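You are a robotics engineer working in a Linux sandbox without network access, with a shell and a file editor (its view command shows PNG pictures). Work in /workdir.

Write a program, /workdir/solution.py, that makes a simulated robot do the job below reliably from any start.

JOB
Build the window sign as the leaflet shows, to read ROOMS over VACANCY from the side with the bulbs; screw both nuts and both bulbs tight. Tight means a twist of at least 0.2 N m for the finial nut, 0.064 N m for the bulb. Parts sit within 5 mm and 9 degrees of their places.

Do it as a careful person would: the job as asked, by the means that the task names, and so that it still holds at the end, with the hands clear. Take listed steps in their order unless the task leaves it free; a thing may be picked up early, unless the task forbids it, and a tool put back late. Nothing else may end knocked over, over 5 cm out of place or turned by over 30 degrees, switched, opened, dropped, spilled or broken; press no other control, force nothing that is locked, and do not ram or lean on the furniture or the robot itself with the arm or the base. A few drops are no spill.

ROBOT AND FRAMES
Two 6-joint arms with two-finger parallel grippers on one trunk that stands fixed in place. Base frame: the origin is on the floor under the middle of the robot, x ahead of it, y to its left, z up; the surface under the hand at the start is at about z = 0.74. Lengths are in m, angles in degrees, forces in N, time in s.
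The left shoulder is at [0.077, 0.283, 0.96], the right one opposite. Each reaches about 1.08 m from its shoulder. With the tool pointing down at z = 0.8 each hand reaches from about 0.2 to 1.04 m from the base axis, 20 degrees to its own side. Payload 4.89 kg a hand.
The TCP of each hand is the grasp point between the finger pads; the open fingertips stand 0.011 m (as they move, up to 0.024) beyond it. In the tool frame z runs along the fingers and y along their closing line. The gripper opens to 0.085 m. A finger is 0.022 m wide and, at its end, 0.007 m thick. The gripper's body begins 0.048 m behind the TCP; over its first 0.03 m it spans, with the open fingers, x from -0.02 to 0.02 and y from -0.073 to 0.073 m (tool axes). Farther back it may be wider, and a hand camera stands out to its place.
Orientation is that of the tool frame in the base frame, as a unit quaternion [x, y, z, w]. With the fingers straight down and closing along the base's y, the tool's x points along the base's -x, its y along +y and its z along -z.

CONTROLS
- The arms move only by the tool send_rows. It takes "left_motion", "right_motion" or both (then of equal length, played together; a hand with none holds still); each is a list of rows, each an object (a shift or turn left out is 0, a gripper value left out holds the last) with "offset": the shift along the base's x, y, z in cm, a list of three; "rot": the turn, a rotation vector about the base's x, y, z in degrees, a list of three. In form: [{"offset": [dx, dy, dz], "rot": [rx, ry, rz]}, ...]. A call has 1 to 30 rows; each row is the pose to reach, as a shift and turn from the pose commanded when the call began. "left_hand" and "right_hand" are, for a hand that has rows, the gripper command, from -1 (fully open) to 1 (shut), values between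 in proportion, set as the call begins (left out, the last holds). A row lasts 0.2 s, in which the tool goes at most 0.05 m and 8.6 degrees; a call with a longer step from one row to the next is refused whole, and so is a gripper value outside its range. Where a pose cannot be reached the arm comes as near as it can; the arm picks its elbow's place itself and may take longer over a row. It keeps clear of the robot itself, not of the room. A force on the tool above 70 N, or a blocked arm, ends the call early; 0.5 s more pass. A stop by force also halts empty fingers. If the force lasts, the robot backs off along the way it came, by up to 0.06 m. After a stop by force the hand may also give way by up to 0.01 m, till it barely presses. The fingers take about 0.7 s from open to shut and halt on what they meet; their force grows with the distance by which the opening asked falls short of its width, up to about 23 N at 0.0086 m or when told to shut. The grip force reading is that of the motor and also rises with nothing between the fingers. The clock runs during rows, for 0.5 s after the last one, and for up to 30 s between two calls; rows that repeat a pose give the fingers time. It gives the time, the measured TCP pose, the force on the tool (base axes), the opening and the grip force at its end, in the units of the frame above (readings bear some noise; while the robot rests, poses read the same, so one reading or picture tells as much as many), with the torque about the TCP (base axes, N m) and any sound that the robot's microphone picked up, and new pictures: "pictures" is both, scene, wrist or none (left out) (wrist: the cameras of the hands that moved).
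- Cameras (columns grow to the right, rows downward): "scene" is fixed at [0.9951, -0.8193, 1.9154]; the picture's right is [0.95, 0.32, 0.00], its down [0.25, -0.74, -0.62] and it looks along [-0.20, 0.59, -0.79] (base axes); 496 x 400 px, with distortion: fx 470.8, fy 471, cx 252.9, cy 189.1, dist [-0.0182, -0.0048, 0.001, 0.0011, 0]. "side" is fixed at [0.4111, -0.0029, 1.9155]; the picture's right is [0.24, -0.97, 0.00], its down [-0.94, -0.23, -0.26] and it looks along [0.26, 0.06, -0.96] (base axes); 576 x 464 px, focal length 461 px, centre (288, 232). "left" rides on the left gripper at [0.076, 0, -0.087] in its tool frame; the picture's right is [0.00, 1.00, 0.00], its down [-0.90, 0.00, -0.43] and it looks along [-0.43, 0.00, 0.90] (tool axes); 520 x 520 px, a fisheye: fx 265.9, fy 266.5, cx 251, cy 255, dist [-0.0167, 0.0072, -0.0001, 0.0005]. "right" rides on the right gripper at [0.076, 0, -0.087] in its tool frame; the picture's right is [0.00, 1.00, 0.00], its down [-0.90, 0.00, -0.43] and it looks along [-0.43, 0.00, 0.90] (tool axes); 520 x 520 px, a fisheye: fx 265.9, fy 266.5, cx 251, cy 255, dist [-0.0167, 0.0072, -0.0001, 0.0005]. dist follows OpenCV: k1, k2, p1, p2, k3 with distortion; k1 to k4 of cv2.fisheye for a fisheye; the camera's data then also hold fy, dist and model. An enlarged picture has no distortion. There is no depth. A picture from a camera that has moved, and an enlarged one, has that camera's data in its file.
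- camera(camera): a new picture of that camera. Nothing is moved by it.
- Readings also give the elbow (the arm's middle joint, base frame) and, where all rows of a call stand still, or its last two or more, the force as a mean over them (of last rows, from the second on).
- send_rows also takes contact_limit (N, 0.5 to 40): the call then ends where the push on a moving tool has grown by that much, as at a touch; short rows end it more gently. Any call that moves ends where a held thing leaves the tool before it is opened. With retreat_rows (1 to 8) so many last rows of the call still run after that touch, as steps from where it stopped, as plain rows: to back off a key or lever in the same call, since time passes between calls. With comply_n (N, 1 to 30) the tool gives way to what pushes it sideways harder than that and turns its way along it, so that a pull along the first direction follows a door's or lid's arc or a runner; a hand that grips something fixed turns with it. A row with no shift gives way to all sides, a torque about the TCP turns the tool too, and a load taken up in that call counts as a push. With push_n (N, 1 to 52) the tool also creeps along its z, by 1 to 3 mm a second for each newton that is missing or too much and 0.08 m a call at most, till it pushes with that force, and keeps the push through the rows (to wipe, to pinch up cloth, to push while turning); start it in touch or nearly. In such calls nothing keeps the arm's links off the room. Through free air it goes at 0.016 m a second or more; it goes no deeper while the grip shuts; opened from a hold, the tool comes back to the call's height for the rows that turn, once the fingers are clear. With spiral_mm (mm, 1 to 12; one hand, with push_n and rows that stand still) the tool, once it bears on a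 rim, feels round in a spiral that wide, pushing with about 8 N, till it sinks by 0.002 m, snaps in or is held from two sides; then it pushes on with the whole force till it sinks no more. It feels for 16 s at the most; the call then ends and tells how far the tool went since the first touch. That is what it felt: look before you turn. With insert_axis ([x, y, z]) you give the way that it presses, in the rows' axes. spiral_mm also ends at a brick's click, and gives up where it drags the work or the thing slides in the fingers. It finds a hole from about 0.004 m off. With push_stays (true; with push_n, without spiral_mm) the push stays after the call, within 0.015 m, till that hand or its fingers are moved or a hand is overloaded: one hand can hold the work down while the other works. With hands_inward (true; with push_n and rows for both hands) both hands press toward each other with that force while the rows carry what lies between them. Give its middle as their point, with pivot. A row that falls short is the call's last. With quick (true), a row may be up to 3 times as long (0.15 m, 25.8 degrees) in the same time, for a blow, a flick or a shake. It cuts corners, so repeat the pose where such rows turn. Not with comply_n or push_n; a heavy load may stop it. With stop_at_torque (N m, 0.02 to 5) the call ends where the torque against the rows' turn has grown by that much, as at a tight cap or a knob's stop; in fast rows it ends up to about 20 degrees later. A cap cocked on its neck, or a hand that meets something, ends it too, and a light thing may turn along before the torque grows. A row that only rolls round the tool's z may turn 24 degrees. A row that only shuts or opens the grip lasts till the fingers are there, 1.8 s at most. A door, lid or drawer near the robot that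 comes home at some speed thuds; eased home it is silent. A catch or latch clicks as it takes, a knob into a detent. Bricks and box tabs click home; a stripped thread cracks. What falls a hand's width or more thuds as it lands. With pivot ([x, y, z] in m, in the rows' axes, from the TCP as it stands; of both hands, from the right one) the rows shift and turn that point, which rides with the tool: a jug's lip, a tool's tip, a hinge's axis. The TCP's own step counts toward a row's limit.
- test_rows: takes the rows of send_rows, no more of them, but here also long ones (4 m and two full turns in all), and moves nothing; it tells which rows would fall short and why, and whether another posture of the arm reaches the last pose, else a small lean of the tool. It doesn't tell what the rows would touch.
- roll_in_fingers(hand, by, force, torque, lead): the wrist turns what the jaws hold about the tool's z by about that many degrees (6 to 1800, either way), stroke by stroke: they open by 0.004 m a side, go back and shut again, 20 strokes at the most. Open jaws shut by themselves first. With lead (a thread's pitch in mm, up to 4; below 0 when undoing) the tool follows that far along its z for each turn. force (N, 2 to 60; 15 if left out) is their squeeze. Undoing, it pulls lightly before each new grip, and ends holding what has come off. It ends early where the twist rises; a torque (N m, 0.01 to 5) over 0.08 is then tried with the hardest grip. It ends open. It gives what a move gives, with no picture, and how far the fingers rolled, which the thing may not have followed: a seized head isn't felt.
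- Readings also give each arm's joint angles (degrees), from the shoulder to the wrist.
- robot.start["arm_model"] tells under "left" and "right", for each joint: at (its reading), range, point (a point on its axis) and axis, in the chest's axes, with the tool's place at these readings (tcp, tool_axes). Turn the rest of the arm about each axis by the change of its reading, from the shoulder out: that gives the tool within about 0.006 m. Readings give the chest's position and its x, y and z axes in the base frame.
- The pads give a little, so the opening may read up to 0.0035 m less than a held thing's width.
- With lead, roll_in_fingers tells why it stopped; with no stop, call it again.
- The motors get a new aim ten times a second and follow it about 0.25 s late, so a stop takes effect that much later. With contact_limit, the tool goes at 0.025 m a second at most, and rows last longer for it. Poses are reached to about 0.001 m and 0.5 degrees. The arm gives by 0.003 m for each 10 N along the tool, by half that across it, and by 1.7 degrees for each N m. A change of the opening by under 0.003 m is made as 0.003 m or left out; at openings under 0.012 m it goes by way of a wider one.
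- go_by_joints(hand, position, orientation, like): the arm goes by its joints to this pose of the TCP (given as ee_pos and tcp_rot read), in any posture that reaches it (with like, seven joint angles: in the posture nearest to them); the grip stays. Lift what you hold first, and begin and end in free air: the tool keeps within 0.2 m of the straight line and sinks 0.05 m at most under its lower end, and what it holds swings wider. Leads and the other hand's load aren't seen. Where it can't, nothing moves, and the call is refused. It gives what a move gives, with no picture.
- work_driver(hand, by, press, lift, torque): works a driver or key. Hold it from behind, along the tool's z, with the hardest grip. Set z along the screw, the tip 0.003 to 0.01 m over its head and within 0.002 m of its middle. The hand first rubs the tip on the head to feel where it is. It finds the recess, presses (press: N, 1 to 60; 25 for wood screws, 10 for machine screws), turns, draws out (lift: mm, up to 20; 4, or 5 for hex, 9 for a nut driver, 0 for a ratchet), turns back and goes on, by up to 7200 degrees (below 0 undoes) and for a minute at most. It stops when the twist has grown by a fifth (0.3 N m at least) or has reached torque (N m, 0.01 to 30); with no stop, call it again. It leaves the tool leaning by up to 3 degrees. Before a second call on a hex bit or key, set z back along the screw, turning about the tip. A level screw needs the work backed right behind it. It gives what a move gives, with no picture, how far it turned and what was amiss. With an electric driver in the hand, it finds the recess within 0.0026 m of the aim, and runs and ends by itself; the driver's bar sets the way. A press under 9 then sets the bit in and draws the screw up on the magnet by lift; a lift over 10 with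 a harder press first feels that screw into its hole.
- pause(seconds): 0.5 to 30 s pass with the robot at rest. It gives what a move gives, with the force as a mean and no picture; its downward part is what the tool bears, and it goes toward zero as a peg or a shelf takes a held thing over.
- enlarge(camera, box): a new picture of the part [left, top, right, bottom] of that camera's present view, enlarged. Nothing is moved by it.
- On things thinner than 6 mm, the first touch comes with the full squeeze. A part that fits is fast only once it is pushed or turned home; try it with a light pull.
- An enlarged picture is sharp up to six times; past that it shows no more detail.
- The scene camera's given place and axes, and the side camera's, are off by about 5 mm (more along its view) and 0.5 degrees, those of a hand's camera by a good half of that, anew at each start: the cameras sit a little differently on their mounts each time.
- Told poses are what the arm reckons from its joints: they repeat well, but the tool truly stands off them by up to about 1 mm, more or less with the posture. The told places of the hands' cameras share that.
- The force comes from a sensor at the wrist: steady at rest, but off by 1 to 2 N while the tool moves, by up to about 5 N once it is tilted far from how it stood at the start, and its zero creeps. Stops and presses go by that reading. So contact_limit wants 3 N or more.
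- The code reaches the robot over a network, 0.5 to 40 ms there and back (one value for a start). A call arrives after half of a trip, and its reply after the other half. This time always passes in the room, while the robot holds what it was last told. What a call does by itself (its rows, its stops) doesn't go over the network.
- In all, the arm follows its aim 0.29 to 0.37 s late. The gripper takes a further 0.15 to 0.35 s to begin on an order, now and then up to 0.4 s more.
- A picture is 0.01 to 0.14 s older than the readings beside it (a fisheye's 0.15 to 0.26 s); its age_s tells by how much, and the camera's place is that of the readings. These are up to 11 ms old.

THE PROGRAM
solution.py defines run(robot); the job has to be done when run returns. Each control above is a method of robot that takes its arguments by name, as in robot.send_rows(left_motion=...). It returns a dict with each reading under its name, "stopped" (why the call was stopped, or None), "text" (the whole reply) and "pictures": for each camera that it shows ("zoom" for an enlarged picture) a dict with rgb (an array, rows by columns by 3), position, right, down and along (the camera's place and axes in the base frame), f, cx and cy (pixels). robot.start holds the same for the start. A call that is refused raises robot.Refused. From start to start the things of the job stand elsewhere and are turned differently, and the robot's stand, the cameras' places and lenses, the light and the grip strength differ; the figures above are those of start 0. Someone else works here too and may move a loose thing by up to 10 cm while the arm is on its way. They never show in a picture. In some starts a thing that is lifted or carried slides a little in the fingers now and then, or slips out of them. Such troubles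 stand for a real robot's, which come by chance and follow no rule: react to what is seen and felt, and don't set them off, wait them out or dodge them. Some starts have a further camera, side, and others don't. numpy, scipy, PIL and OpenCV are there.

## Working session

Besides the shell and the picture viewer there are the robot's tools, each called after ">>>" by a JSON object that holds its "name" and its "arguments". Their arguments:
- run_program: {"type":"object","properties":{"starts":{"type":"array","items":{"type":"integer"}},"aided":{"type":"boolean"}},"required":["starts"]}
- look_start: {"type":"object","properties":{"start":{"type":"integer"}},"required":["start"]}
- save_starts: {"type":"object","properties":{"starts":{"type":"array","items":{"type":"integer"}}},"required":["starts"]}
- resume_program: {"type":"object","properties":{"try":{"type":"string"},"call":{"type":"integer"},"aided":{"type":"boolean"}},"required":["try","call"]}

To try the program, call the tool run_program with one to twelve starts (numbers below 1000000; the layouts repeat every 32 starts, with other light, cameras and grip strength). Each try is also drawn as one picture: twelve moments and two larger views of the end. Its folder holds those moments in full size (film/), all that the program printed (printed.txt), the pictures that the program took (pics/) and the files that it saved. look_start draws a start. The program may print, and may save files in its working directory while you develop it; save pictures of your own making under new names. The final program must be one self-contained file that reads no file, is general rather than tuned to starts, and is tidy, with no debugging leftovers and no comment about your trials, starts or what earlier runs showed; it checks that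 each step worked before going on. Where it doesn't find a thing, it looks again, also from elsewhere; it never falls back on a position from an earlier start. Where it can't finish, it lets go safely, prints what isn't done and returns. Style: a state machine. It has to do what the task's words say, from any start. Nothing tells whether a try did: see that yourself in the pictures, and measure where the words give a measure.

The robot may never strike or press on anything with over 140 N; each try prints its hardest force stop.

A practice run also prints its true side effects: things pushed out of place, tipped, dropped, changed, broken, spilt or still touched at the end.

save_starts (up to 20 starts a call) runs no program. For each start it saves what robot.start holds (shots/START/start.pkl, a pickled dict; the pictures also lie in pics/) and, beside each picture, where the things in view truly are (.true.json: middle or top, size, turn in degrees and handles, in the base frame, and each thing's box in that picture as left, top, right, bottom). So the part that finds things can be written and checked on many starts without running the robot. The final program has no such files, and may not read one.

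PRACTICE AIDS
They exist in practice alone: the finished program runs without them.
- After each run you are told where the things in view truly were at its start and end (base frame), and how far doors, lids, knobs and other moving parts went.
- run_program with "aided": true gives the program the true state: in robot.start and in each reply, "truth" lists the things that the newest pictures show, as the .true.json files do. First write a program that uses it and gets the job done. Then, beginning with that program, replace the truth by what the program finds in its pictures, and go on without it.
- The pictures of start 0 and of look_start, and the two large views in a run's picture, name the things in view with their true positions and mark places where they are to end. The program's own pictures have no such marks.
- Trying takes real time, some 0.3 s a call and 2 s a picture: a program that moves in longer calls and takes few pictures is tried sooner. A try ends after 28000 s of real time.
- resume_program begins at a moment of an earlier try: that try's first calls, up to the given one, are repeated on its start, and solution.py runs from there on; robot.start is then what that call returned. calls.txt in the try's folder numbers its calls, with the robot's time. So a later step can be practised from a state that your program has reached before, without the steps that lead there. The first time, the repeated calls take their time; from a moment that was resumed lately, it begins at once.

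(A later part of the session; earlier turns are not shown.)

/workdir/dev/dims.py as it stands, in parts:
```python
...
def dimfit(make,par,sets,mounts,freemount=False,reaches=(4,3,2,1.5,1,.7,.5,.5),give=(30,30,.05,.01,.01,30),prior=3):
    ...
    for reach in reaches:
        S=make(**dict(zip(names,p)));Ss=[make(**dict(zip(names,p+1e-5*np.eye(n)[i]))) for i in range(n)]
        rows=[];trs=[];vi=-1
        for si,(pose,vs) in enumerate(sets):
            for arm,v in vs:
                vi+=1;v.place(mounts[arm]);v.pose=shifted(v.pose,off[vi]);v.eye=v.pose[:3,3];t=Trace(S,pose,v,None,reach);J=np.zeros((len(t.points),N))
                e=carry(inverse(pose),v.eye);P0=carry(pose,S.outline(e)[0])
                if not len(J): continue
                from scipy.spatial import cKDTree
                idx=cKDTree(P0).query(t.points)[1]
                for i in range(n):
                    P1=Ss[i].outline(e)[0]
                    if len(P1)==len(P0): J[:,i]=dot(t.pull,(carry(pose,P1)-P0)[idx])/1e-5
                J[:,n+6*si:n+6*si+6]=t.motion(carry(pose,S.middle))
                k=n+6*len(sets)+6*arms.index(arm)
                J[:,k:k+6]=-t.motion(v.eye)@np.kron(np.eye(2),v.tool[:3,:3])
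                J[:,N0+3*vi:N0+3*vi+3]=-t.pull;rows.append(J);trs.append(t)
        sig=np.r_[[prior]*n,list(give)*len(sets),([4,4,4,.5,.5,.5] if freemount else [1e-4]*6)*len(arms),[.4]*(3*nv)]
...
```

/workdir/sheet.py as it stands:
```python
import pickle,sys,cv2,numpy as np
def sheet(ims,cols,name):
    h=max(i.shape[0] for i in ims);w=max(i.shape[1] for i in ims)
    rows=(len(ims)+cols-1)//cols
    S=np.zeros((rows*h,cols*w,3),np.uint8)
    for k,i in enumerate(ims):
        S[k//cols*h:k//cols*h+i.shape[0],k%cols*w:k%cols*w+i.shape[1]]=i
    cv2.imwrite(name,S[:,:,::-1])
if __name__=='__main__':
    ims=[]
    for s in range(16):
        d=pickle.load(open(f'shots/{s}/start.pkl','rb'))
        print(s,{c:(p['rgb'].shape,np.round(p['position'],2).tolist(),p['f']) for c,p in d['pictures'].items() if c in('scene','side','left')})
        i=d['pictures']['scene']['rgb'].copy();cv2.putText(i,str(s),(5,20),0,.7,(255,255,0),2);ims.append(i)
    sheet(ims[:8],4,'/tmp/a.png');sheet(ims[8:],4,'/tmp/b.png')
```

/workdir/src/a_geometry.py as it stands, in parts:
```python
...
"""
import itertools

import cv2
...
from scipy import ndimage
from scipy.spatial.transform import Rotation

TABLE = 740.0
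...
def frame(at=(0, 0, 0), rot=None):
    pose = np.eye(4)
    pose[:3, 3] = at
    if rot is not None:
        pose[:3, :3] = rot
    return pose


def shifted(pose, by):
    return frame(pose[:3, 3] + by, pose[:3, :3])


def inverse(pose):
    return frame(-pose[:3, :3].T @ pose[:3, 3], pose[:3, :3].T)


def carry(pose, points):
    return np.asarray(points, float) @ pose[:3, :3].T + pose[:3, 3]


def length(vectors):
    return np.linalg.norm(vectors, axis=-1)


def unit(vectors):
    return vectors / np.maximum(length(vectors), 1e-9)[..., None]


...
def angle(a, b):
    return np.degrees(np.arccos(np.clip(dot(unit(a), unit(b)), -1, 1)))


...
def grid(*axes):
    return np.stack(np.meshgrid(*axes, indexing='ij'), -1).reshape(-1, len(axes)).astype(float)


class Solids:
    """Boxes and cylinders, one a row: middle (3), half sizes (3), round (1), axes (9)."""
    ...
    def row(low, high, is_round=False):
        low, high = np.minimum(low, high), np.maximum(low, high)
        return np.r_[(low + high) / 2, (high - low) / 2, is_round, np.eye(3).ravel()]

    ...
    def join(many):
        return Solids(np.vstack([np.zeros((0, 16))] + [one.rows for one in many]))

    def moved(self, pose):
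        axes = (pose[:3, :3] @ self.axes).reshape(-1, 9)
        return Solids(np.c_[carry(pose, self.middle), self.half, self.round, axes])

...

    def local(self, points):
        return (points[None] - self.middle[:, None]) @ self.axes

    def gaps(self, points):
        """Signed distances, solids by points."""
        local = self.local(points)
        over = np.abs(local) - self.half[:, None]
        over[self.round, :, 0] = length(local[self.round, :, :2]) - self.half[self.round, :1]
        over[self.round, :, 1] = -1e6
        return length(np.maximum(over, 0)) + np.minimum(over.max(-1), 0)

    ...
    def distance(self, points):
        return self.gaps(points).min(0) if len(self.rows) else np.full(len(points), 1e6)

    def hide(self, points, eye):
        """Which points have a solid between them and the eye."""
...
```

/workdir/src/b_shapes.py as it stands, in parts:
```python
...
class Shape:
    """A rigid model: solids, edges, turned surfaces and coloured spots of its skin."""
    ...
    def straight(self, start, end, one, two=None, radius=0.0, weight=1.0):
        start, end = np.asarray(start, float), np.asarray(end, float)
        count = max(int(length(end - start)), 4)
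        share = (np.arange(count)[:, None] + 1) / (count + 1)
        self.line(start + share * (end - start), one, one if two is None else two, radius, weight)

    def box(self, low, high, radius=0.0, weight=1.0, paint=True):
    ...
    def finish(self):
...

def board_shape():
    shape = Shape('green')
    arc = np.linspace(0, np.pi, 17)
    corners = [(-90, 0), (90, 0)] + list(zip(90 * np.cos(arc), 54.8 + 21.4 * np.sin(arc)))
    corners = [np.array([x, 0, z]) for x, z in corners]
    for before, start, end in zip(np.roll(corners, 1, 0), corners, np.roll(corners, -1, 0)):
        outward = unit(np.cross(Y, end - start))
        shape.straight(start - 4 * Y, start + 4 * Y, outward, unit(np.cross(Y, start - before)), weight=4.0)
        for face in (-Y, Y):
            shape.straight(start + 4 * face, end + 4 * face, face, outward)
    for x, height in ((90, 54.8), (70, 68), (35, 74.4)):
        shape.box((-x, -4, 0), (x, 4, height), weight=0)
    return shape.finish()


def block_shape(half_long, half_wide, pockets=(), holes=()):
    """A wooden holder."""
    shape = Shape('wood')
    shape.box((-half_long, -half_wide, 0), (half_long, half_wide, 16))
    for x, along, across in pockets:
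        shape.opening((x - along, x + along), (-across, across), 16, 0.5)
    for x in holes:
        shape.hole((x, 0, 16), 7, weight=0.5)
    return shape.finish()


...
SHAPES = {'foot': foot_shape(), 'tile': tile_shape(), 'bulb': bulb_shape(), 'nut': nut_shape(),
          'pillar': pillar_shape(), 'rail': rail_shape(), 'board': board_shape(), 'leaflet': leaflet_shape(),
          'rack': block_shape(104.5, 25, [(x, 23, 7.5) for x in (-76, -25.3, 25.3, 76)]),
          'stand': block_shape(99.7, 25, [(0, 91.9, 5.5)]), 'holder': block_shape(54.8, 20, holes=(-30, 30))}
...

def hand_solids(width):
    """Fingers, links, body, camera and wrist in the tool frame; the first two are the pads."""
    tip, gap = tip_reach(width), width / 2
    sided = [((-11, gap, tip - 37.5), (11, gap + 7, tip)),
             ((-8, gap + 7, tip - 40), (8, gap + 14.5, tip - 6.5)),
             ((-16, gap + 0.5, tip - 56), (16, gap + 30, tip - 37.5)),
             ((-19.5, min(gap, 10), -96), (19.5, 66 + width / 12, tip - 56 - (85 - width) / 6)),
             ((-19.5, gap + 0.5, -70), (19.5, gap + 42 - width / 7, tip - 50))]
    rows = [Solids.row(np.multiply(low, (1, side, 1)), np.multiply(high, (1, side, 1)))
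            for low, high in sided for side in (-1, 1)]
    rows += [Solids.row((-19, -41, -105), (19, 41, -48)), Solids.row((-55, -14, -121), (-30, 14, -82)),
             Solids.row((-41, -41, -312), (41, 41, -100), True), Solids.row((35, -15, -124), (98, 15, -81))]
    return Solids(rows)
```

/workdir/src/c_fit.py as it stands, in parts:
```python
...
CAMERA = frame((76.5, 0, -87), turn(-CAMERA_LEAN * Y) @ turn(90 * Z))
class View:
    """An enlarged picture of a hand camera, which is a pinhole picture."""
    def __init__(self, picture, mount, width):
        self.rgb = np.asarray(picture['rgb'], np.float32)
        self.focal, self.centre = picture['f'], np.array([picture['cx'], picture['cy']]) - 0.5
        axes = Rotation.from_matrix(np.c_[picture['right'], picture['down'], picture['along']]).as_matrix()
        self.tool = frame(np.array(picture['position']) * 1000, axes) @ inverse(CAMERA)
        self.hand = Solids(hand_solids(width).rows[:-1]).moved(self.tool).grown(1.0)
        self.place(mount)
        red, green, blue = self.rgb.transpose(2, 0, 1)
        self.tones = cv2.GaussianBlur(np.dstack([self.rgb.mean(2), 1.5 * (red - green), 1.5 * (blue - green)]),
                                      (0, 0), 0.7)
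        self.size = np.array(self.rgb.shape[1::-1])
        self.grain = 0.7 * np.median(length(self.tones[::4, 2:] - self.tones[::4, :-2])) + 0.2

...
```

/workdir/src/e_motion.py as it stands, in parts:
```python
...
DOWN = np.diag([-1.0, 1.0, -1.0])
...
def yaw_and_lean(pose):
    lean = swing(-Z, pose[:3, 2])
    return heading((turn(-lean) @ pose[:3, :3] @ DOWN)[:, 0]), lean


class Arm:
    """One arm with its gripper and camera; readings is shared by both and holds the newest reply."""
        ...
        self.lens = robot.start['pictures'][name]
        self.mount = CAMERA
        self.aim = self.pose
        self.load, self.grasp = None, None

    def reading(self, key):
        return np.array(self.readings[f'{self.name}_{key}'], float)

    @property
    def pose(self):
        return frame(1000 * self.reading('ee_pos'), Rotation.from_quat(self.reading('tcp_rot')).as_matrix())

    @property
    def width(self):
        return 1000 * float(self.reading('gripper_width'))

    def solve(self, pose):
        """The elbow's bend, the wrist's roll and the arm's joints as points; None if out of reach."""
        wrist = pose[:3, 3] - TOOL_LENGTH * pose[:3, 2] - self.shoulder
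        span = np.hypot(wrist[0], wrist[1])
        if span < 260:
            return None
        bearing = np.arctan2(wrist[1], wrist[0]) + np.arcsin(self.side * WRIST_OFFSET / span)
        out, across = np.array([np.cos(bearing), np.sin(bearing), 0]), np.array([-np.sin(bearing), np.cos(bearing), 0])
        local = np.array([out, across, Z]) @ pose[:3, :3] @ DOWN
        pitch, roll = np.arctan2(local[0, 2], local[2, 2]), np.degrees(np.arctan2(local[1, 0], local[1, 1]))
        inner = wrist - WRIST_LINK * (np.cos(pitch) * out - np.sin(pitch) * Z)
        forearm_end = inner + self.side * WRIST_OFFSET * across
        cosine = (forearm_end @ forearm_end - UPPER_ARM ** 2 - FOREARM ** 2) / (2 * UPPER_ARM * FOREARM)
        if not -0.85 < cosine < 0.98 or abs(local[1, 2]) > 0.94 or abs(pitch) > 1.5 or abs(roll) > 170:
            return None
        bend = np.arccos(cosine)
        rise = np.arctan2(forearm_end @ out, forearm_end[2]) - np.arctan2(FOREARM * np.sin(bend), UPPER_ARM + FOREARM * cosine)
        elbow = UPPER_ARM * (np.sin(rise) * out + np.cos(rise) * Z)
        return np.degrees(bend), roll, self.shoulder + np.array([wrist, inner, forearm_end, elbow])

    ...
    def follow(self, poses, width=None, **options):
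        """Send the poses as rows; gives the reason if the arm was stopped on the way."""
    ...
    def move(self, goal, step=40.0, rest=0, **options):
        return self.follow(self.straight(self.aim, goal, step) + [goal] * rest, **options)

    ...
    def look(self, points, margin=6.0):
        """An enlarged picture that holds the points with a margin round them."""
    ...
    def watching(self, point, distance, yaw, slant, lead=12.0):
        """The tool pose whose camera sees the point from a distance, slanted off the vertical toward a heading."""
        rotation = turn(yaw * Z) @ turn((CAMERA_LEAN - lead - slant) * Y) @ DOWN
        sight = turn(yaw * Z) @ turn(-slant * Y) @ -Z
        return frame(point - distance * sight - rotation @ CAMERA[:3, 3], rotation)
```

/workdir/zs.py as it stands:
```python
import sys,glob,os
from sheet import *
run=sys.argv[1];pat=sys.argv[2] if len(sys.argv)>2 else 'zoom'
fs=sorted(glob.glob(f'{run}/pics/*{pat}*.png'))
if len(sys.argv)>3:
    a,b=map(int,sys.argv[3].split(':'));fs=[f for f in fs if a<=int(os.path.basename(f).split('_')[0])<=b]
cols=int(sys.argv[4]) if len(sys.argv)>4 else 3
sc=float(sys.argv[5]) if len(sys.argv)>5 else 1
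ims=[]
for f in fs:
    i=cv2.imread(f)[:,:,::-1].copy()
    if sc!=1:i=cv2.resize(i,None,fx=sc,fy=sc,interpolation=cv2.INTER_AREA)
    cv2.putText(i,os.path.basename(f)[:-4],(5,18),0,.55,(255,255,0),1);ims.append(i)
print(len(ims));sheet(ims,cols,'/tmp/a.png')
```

```bash
cd /workdir && python - <<'E'
s=open('src/b_shapes.py').read()
a=s.index("def board_shape");b=s.index("def block_shape")
s=s[:a]+'''def board_shape():
    shape = Shape('green')
    arc = np.linspace(0, np.pi, 17)
    corners = [(-89.4, 0), (89.4, 0)] + list(zip(89.4 * np.cos(arc), 54.6 + 21.45 * np.sin(arc)))
    corners = [np.array([x, 0, z]) for x, z in corners]
    for before, start, end in zip(np.roll(corners, 1, 0), corners, np.roll(corners, -1, 0)):
        outward = unit(np.cross(Y, end - start))
        shape.straight(start - 3.4 * Y, start + 3.4 * Y, outward, unit(np.cross(Y, start - before)), 0.55, 4.0)
        for face in (-Y, Y):
            shape.straight(start + 3.4 * face, end + 3.4 * face, face, outward, 0.55)
    for x, height in ((90, 54.6), (70, 68), (35, 74.4)):
        shape.box((-x, -4, 0), (x, 4, height), weight=0)
    return shape.finish()


'''+s[b:]
s=s.replace("def hand_solids(width):","@functools.cache\ndef hand_solids(width):")
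open('src/b_shapes.py','w').write(s)
s=open('src/a_geometry.py').read()
s=s.replace("import itertools\n","import functools\nimport itertools\n").replace("from scipy.spatial.transform","from scipy.spatial import cKDTree\nfrom scipy.spatial.transform")
s=s.replace("    def local(self, points):",'''    @functools.cached_property
    def corners(self):
        """Points that span the solids: eight a box and sixteen a cylinder."""
        square = grid((-1, 1), (-1, 1), (-1, 1))
        ring = np.array([(np.cos(k * np.pi / 4), np.sin(k * np.pi / 4), z) for k in range(8) for z in (-1, 1)])
        return np.vstack([middle + ((ring if is_round else square) * half) @ axes.T for middle, half, is_round, axes
                          in zip(self.middle, self.half, self.round, self.axes)])

    def local(self, points):''')
open('src/a_geometry.py','w').write(s)
s=open('src/c_fit.py').read()
s=s.replace("hand_solids(width).rows","hand_solids(round(width)).rows")
open('src/c_fit.py','w').write(s)
E
cat > src/f_space.py <<'E'
# ---------------------------------------------------------------- room to move

AMPLE = 30.0
ABOVE_LOOSE_THINGS = TABLE + 100.0
SHELF = Solids(Solids.row((900, -2000, 1330), (2000, 2000, 2000)))


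class Setback(Exception):
    """A step did not go as planned."""


class Thing:
    """Something on the table; seat is its pose on the foot once it has been fitted there."""

    def __init__(self, kind, pose):
        self.kind, self.shape, self.pose = kind, SHAPES[kind], pose
        self.letter, self.seat = None, None

    @property
    def solids(self):
        return self.shape.solids.moved(self.pose)

    @property
    def hull(self):
        return carry(self.pose, self.shape.hull)

    @property
    def middle(self):
        return carry(self.pose, self.shape.middle)


class Space:
    """The room that these things, the table, the wall and the shelf leave to an arm."""

    def __init__(self, things, floor=ABOVE_LOOSE_THINGS):
        self.floor = floor
        self.solids = Solids.join([thing.solids for thing in things])
        self.points = np.vstack([np.zeros((1, 3))] + [thing.hull for thing in things])
        self.tree = cKDTree(self.points)
        self.wall = max([1130.0] + [thing.middle[0] + 60 for thing in things])

    def gap(self, body, pose):
        """The distance from the things to these solids, which ride on the pose."""
        low, high = body.corners.min(0) - AMPLE, body.corners.max(0) + AMPLE
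        local = carry(inverse(pose), self.points)
        near = local[((local > low) & (local < high)).all(1)]
        if not len(near):
            return AMPLE
        around = self.solids.near(carry(pose, (low + high) / 2), length(high - low) / 2)
        return min(body.distance(near).min(), around.distance(carry(pose, body.corners)).min(), AMPLE)

    def room(self, arm, tool, body, floor=TABLE):
        """The least distance of the arm and of the body that rides on its tool; below zero out of reach."""
        posture = arm.solve(tool)
        if posture is None:
            return -AMPLE
        joints, corners = posture[2], carry(tool, body.corners)
        links = np.vstack([np.linspace(a, b, 6) for a, b in zip(joints, joints[1:])])
        clear = min(links[:, 2].min() - TABLE, SHELF.distance(links).min(), self.tree.query(links)[0].min()) - 65
        clear = min(clear, corners[:, 2].min() - floor, self.wall - corners[:, 0].max())
        return clear if clear < 0 else min(clear, self.gap(body, tool))

    def route(self, arm, goal):
        """Poses that lead to the goal: straight if that is free, else up, across and down."""
        body, start = arm.body, arm.aim
        needed = min(self.room(arm, start, body), self.room(arm, goal, body), 8.0) - 2.0

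        def lifted(pose, floor, inward):
            pose = shifted(pose, max(floor - carry(pose, body.corners)[:, 2].min(), 0) * Z)
            return shifted(pose, inward * unit((arm.shoulder - pose[:3, 3]) * (1, 1, 0)))

        def free(one, two, floor, margin):
            return all(self.room(arm, pose, body, floor) > margin for pose in arm.straight(one, two, 20.0))

        for inward, extra in itertools.product((0, 40, 120, 250), (20, 50, 90, 140, 200)):
            ups = [lifted(pose, self.floor + 20, 0) for pose in (start, goal)]
            ups = [up if arm.solve(up) else pose for up, pose in zip(ups, (start, goal))]
            one, two = (lifted(up, self.floor + extra, inward) for up in ups)
            stops = [start, ups[0], one, two, ups[1], goal]
            legs = list(zip(stops, stops[1:]))
            if free(one, two, self.floor - 15, 15.0) and all(free(*leg, TABLE, needed) for leg in legs[:2] + legs[3:]):
                return [pose for a, b in legs if not np.allclose(a, b) for pose in arm.straight(a, b)]
        return None

    def viewpoints(self, arm, points, toward, distance):
        """Tool poses that show the points, best first: the camera lies from them nearest to a direction."""
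        centre, now = points.mean(0), yaw_and_lean(arm.aim)[0]
        probes = points[::len(points) // 24 + 1]
        options = []
        for yaw, slant, scale in grid(np.arange(0, 360, 20), (-36, -24, -12, 0, 12, 24, 36, 48, 60), (1.0, 0.8, 1.2)):
            pose = arm.watching(centre, distance * scale, yaw, slant)
            eye, posture = carry(pose, CAMERA[:3, 3]), arm.solve(pose)
            if posture is not None and posture[0] > 20 and abs(posture[1]) < 160:
                cost = (angle(eye - centre, toward) + 0.15 * angle(pose[:3, 2], -Z) + 40 * abs(scale - 1)
                        + 0.02 * abs((yaw - now + 180) % 360 - 180))
                options.append((cost, eye, pose))
        options.sort(key=lambda option: option[0])
        cover = Solids(self.solids.rows[self.solids.gaps(probes).mean(1) > 0])
        chosen = []
        for cost, eye, pose in options:
            if len(chosen) >= 3 and cost > sorted(score for score, _ in chosen)[2]:
                break
            if self.room(arm, pose, arm.body, self.floor - 15) > 20:
                chosen.append((cost + 100 * cover.hide(probes, eye).mean(), pose))
        return sorted(chosen, key=lambda option: option[0])[:3]


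E
python - <<'E'
s=open('/workdir/src/e_motion.py').read()
s=s.replace("    def solve(self, pose):",'''    @property
    def body(self):
        """The hand with what it holds, in the tool frame."""
        load = [self.load.shape.solids.moved(self.grasp)] if self.load else []
        return Solids.join([hand_solids(round(self.width))] + load)

    def solve(self, pose):''')
open('/workdir/src/e_motion.py','w').write(s)
E
cat > dev/e12.py <<'E'
import time
def run(robot):
    readings=dict(robot.start);arms=[Arm(robot,n,readings) for n in('left','right')]
    out=[]
    orig=View.__init__
    def init(self,picture,mount,width):
        orig(self,picture,mount,width);self.raw=(picture,width)
    View.__init__=init
    space=Space([],TABLE+270)
    def watch(arm,points,toward,distance,margin):
        t=time.process_time()
        for cost,pose in space.viewpoints(arm,points,toward,distance):
            way=space.route(arm,pose)
            if way is not None:
                t=time.process_time()-t;s=arm.follow(way+[pose]*2)
                v=arm.look(points,margin);print(arm.name,points.mean(0),round(cost),v.eye,yaw_and_lean(pose),length(v.tool[:3,3]-pose[:3,3]).round(1),s,round(t,2));return v
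        print('none',points)
    for arm,other in (arms,arms[::-1]):
        other.move(frame((400,560*other.side,1100),DOWN));s=arm.side
        for x,y,toward in ((600,480,(-.4,0,1)),(900,480,(-.5,0,1)),(900,150,(-.5,0,1)),(600,150,(-.4,0,1)),(600,150,(.3,.3,1)),(900,150,(0,.3,1)),(900,480,(0,-.3,1)),(600,480,(.3,-.3,1))):
            v=watch(arm,np.array([[x,y*s,TABLE]]),np.multiply(toward,(1,s,1)),450,225);out.append((arm.name,)+v.raw)
    pickle.dump(out,open('survey.pkl','wb'))
E
cat src/*.py dev/lib.py dev/e12.py > solution.py
```

```text
(no output)
```

>>> {"name": "run_program", "arguments": {"starts": [32]}}

```text
start 32: the program ran to its end; ended at 95 s after 42 calls; force stops 0; side effects: none; picture: runs/016_start32/film.png
truly, at the start (base frame, m): sign foot middle [0.77, 0.009, 0.803], turned -91.0 degrees; letter v tile middle [0.889, 0.152, 0.772], turned -180.0 degrees; letter a tile middle [0.652, 0.193, 0.772], turned -178.0 degrees; letter c tile middle [0.547, 0.409, 0.772], turned -43.0 degrees; letter a tile middle [0.898, 0.071, 0.772], turned 47.0 degrees; letter n tile middle [0.694, 0.534, 0.772], turned 112.0 degrees; letter c tile middle [0.691, 0.332, 0.772], turned 15.0 degrees; letter y tile middle [0.893, 0.348, 0.772], turned 38.0 degrees; top rail middle [0.531, -0.043, 0.75], turned -86.0 degrees; rooms board middle [0.846, -0.365, 0.786], turned -71.0 degrees; pillar middle [0.892, 0.019, 0.773], turned -93.0 degrees; pillar middle [0.676, 0.075, 0.773], turned -4.0 degrees; finial nut middle [0.873, -0.076, 0.754], turned 146.0 degrees; bulb middle [0.637, -0.055, 0.752], turned 144.0 degrees; finial nut middle [0.929, -0.144, 0.754], turned 90.0 degrees; bulb middle [0.648, -0.243, 0.752], turned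 -174.0 degrees
truly, at the end (base frame, m): sign foot middle [0.77, 0.009, 0.803], turned -91.0 degrees; letter v tile middle [0.889, 0.152, 0.772], turned -180.0 degrees; letter a tile middle [0.652, 0.193, 0.772], turned -178.0 degrees; letter c tile middle [0.547, 0.409, 0.772], turned -43.0 degrees; letter a tile middle [0.898, 0.071, 0.772], turned 47.0 degrees; letter n tile middle [0.694, 0.534, 0.772], turned 112.0 degrees; letter c tile middle [0.691, 0.332, 0.772], turned 15.0 degrees; letter y tile middle [0.893, 0.348, 0.772], turned 38.0 degrees; top rail middle [0.531, -0.043, 0.75], turned -86.0 degrees; rooms board middle [0.846, -0.365, 0.786], turned -71.0 degrees; pillar middle [0.892, 0.019, 0.773], turned -93.0 degrees; pillar middle [0.676, 0.075, 0.773], turned -4.0 degrees; finial nut middle [0.873, -0.076, 0.754], turned 146.0 degrees; bulb middle [0.637, -0.055, 0.752], turned 144.0 degrees; finial nut middle [0.929, -0.144, 0.754], turned 90.0 degrees; bulb middle [0.648, -0.243, 0.752], turned -174.0 degrees
left [600. 480. 740.] 4 [ 417.1  480.9 1150.5] (np.float64(0.0), array([  0. , -10.5,   0. ])) 1.2 None 0.06
left [900. 480. 740.] 4 [ 717.   480.5 1150.3] (np.float64(0.0), array([  0. , -10.5,   0. ])) 1.2 None 0.05
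left [900. 150. 740.] 4 [ 716.9  150.5 1150.1] (np.float64(0.0), array([  0. , -10.5,   0. ])) 1.3 None 0.05
left [600. 150. 740.] 4 [ 416.9  150.6 1149.7] (np.float64(0.0), array([  0. , -10.5,   0. ])) 1.8 None 0.06
left [600. 150. 740.] 7 [ 739.   268.9 1150. ] (np.float64(-140.0), array([-6.75,  8.04,  0.  ])) 1.7 None 0.05
left [900. 150. 740.] 14 [ 853.8  232.6 1178.5] (np.float64(119.99999999999999), array([-22.08, -12.75,   0.  ])) 2.1 None 0.05
left [900. 480. 740.] 15 [ 853.   400.  1178.3] (np.float64(-120.00000000000001), array([ 22.08, -12.75,   0.  ])) 2.0 None 0.06
left [600. 480. 740.] 6 [ 739.8  363.5 1149.6] (np.float64(140.0), array([ 6.75,  8.04, -0.  ])) 1.9 None 0.06
right [ 600. -480.  740.] 4 [ 417.5 -480.2 1151.7] (np.float64(0.0), array([  0. , -10.5,   0. ])) 0.4 None 0.05
right [ 900. -480.  740.] 4 [ 717.4 -479.4 1150.9] (np.float64(0.0), array([  0. , -10.5,   0. ])) 0.7 None 0.05
right [ 900. -150.  740.] 4 [ 717.  -149.6 1151.2] (np.float64(0.0), array([  0. , -10.5,   0. ])) 0.4 None 0.05
right [ 600. -150.  740.] 4 [ 417.2 -150.2 1150.9] (np.float64(0.0), array([  0. , -10.5,   0. ])) 0.4 None 0.06
right [ 600. -150.  740.] 7 [ 739.9 -267.6 1151.2] (np.float64(140.0), array([ 6.75,  8.04, -0.  ])) 0.6 None 0.05
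right [ 900. -150.  740.] 14 [ 853.5 -230.7 1180.1] (np.float64(-120.00000000000001), array([ 22.08, -12.75,   0.  ])) 0.4 None 0.05
right [ 900. -480.  740.] 15 [ 853.3 -398.8 1180.7] (np.float64(119.99999999999999), array([-22.08, -12.75,   0.  ])) 0.9 None 0.05
right [ 600. -480.  740.] 6 [ 740.5 -362.1 1151.1] (np.float64(-140.0), array([-6.75,  8.04,  0.  ])) 0.5 None 0.06
```

```bash
cd /workdir; python zs.py runs/016_start32 zoom 0:1000 4 0.6
```

```text
16
```

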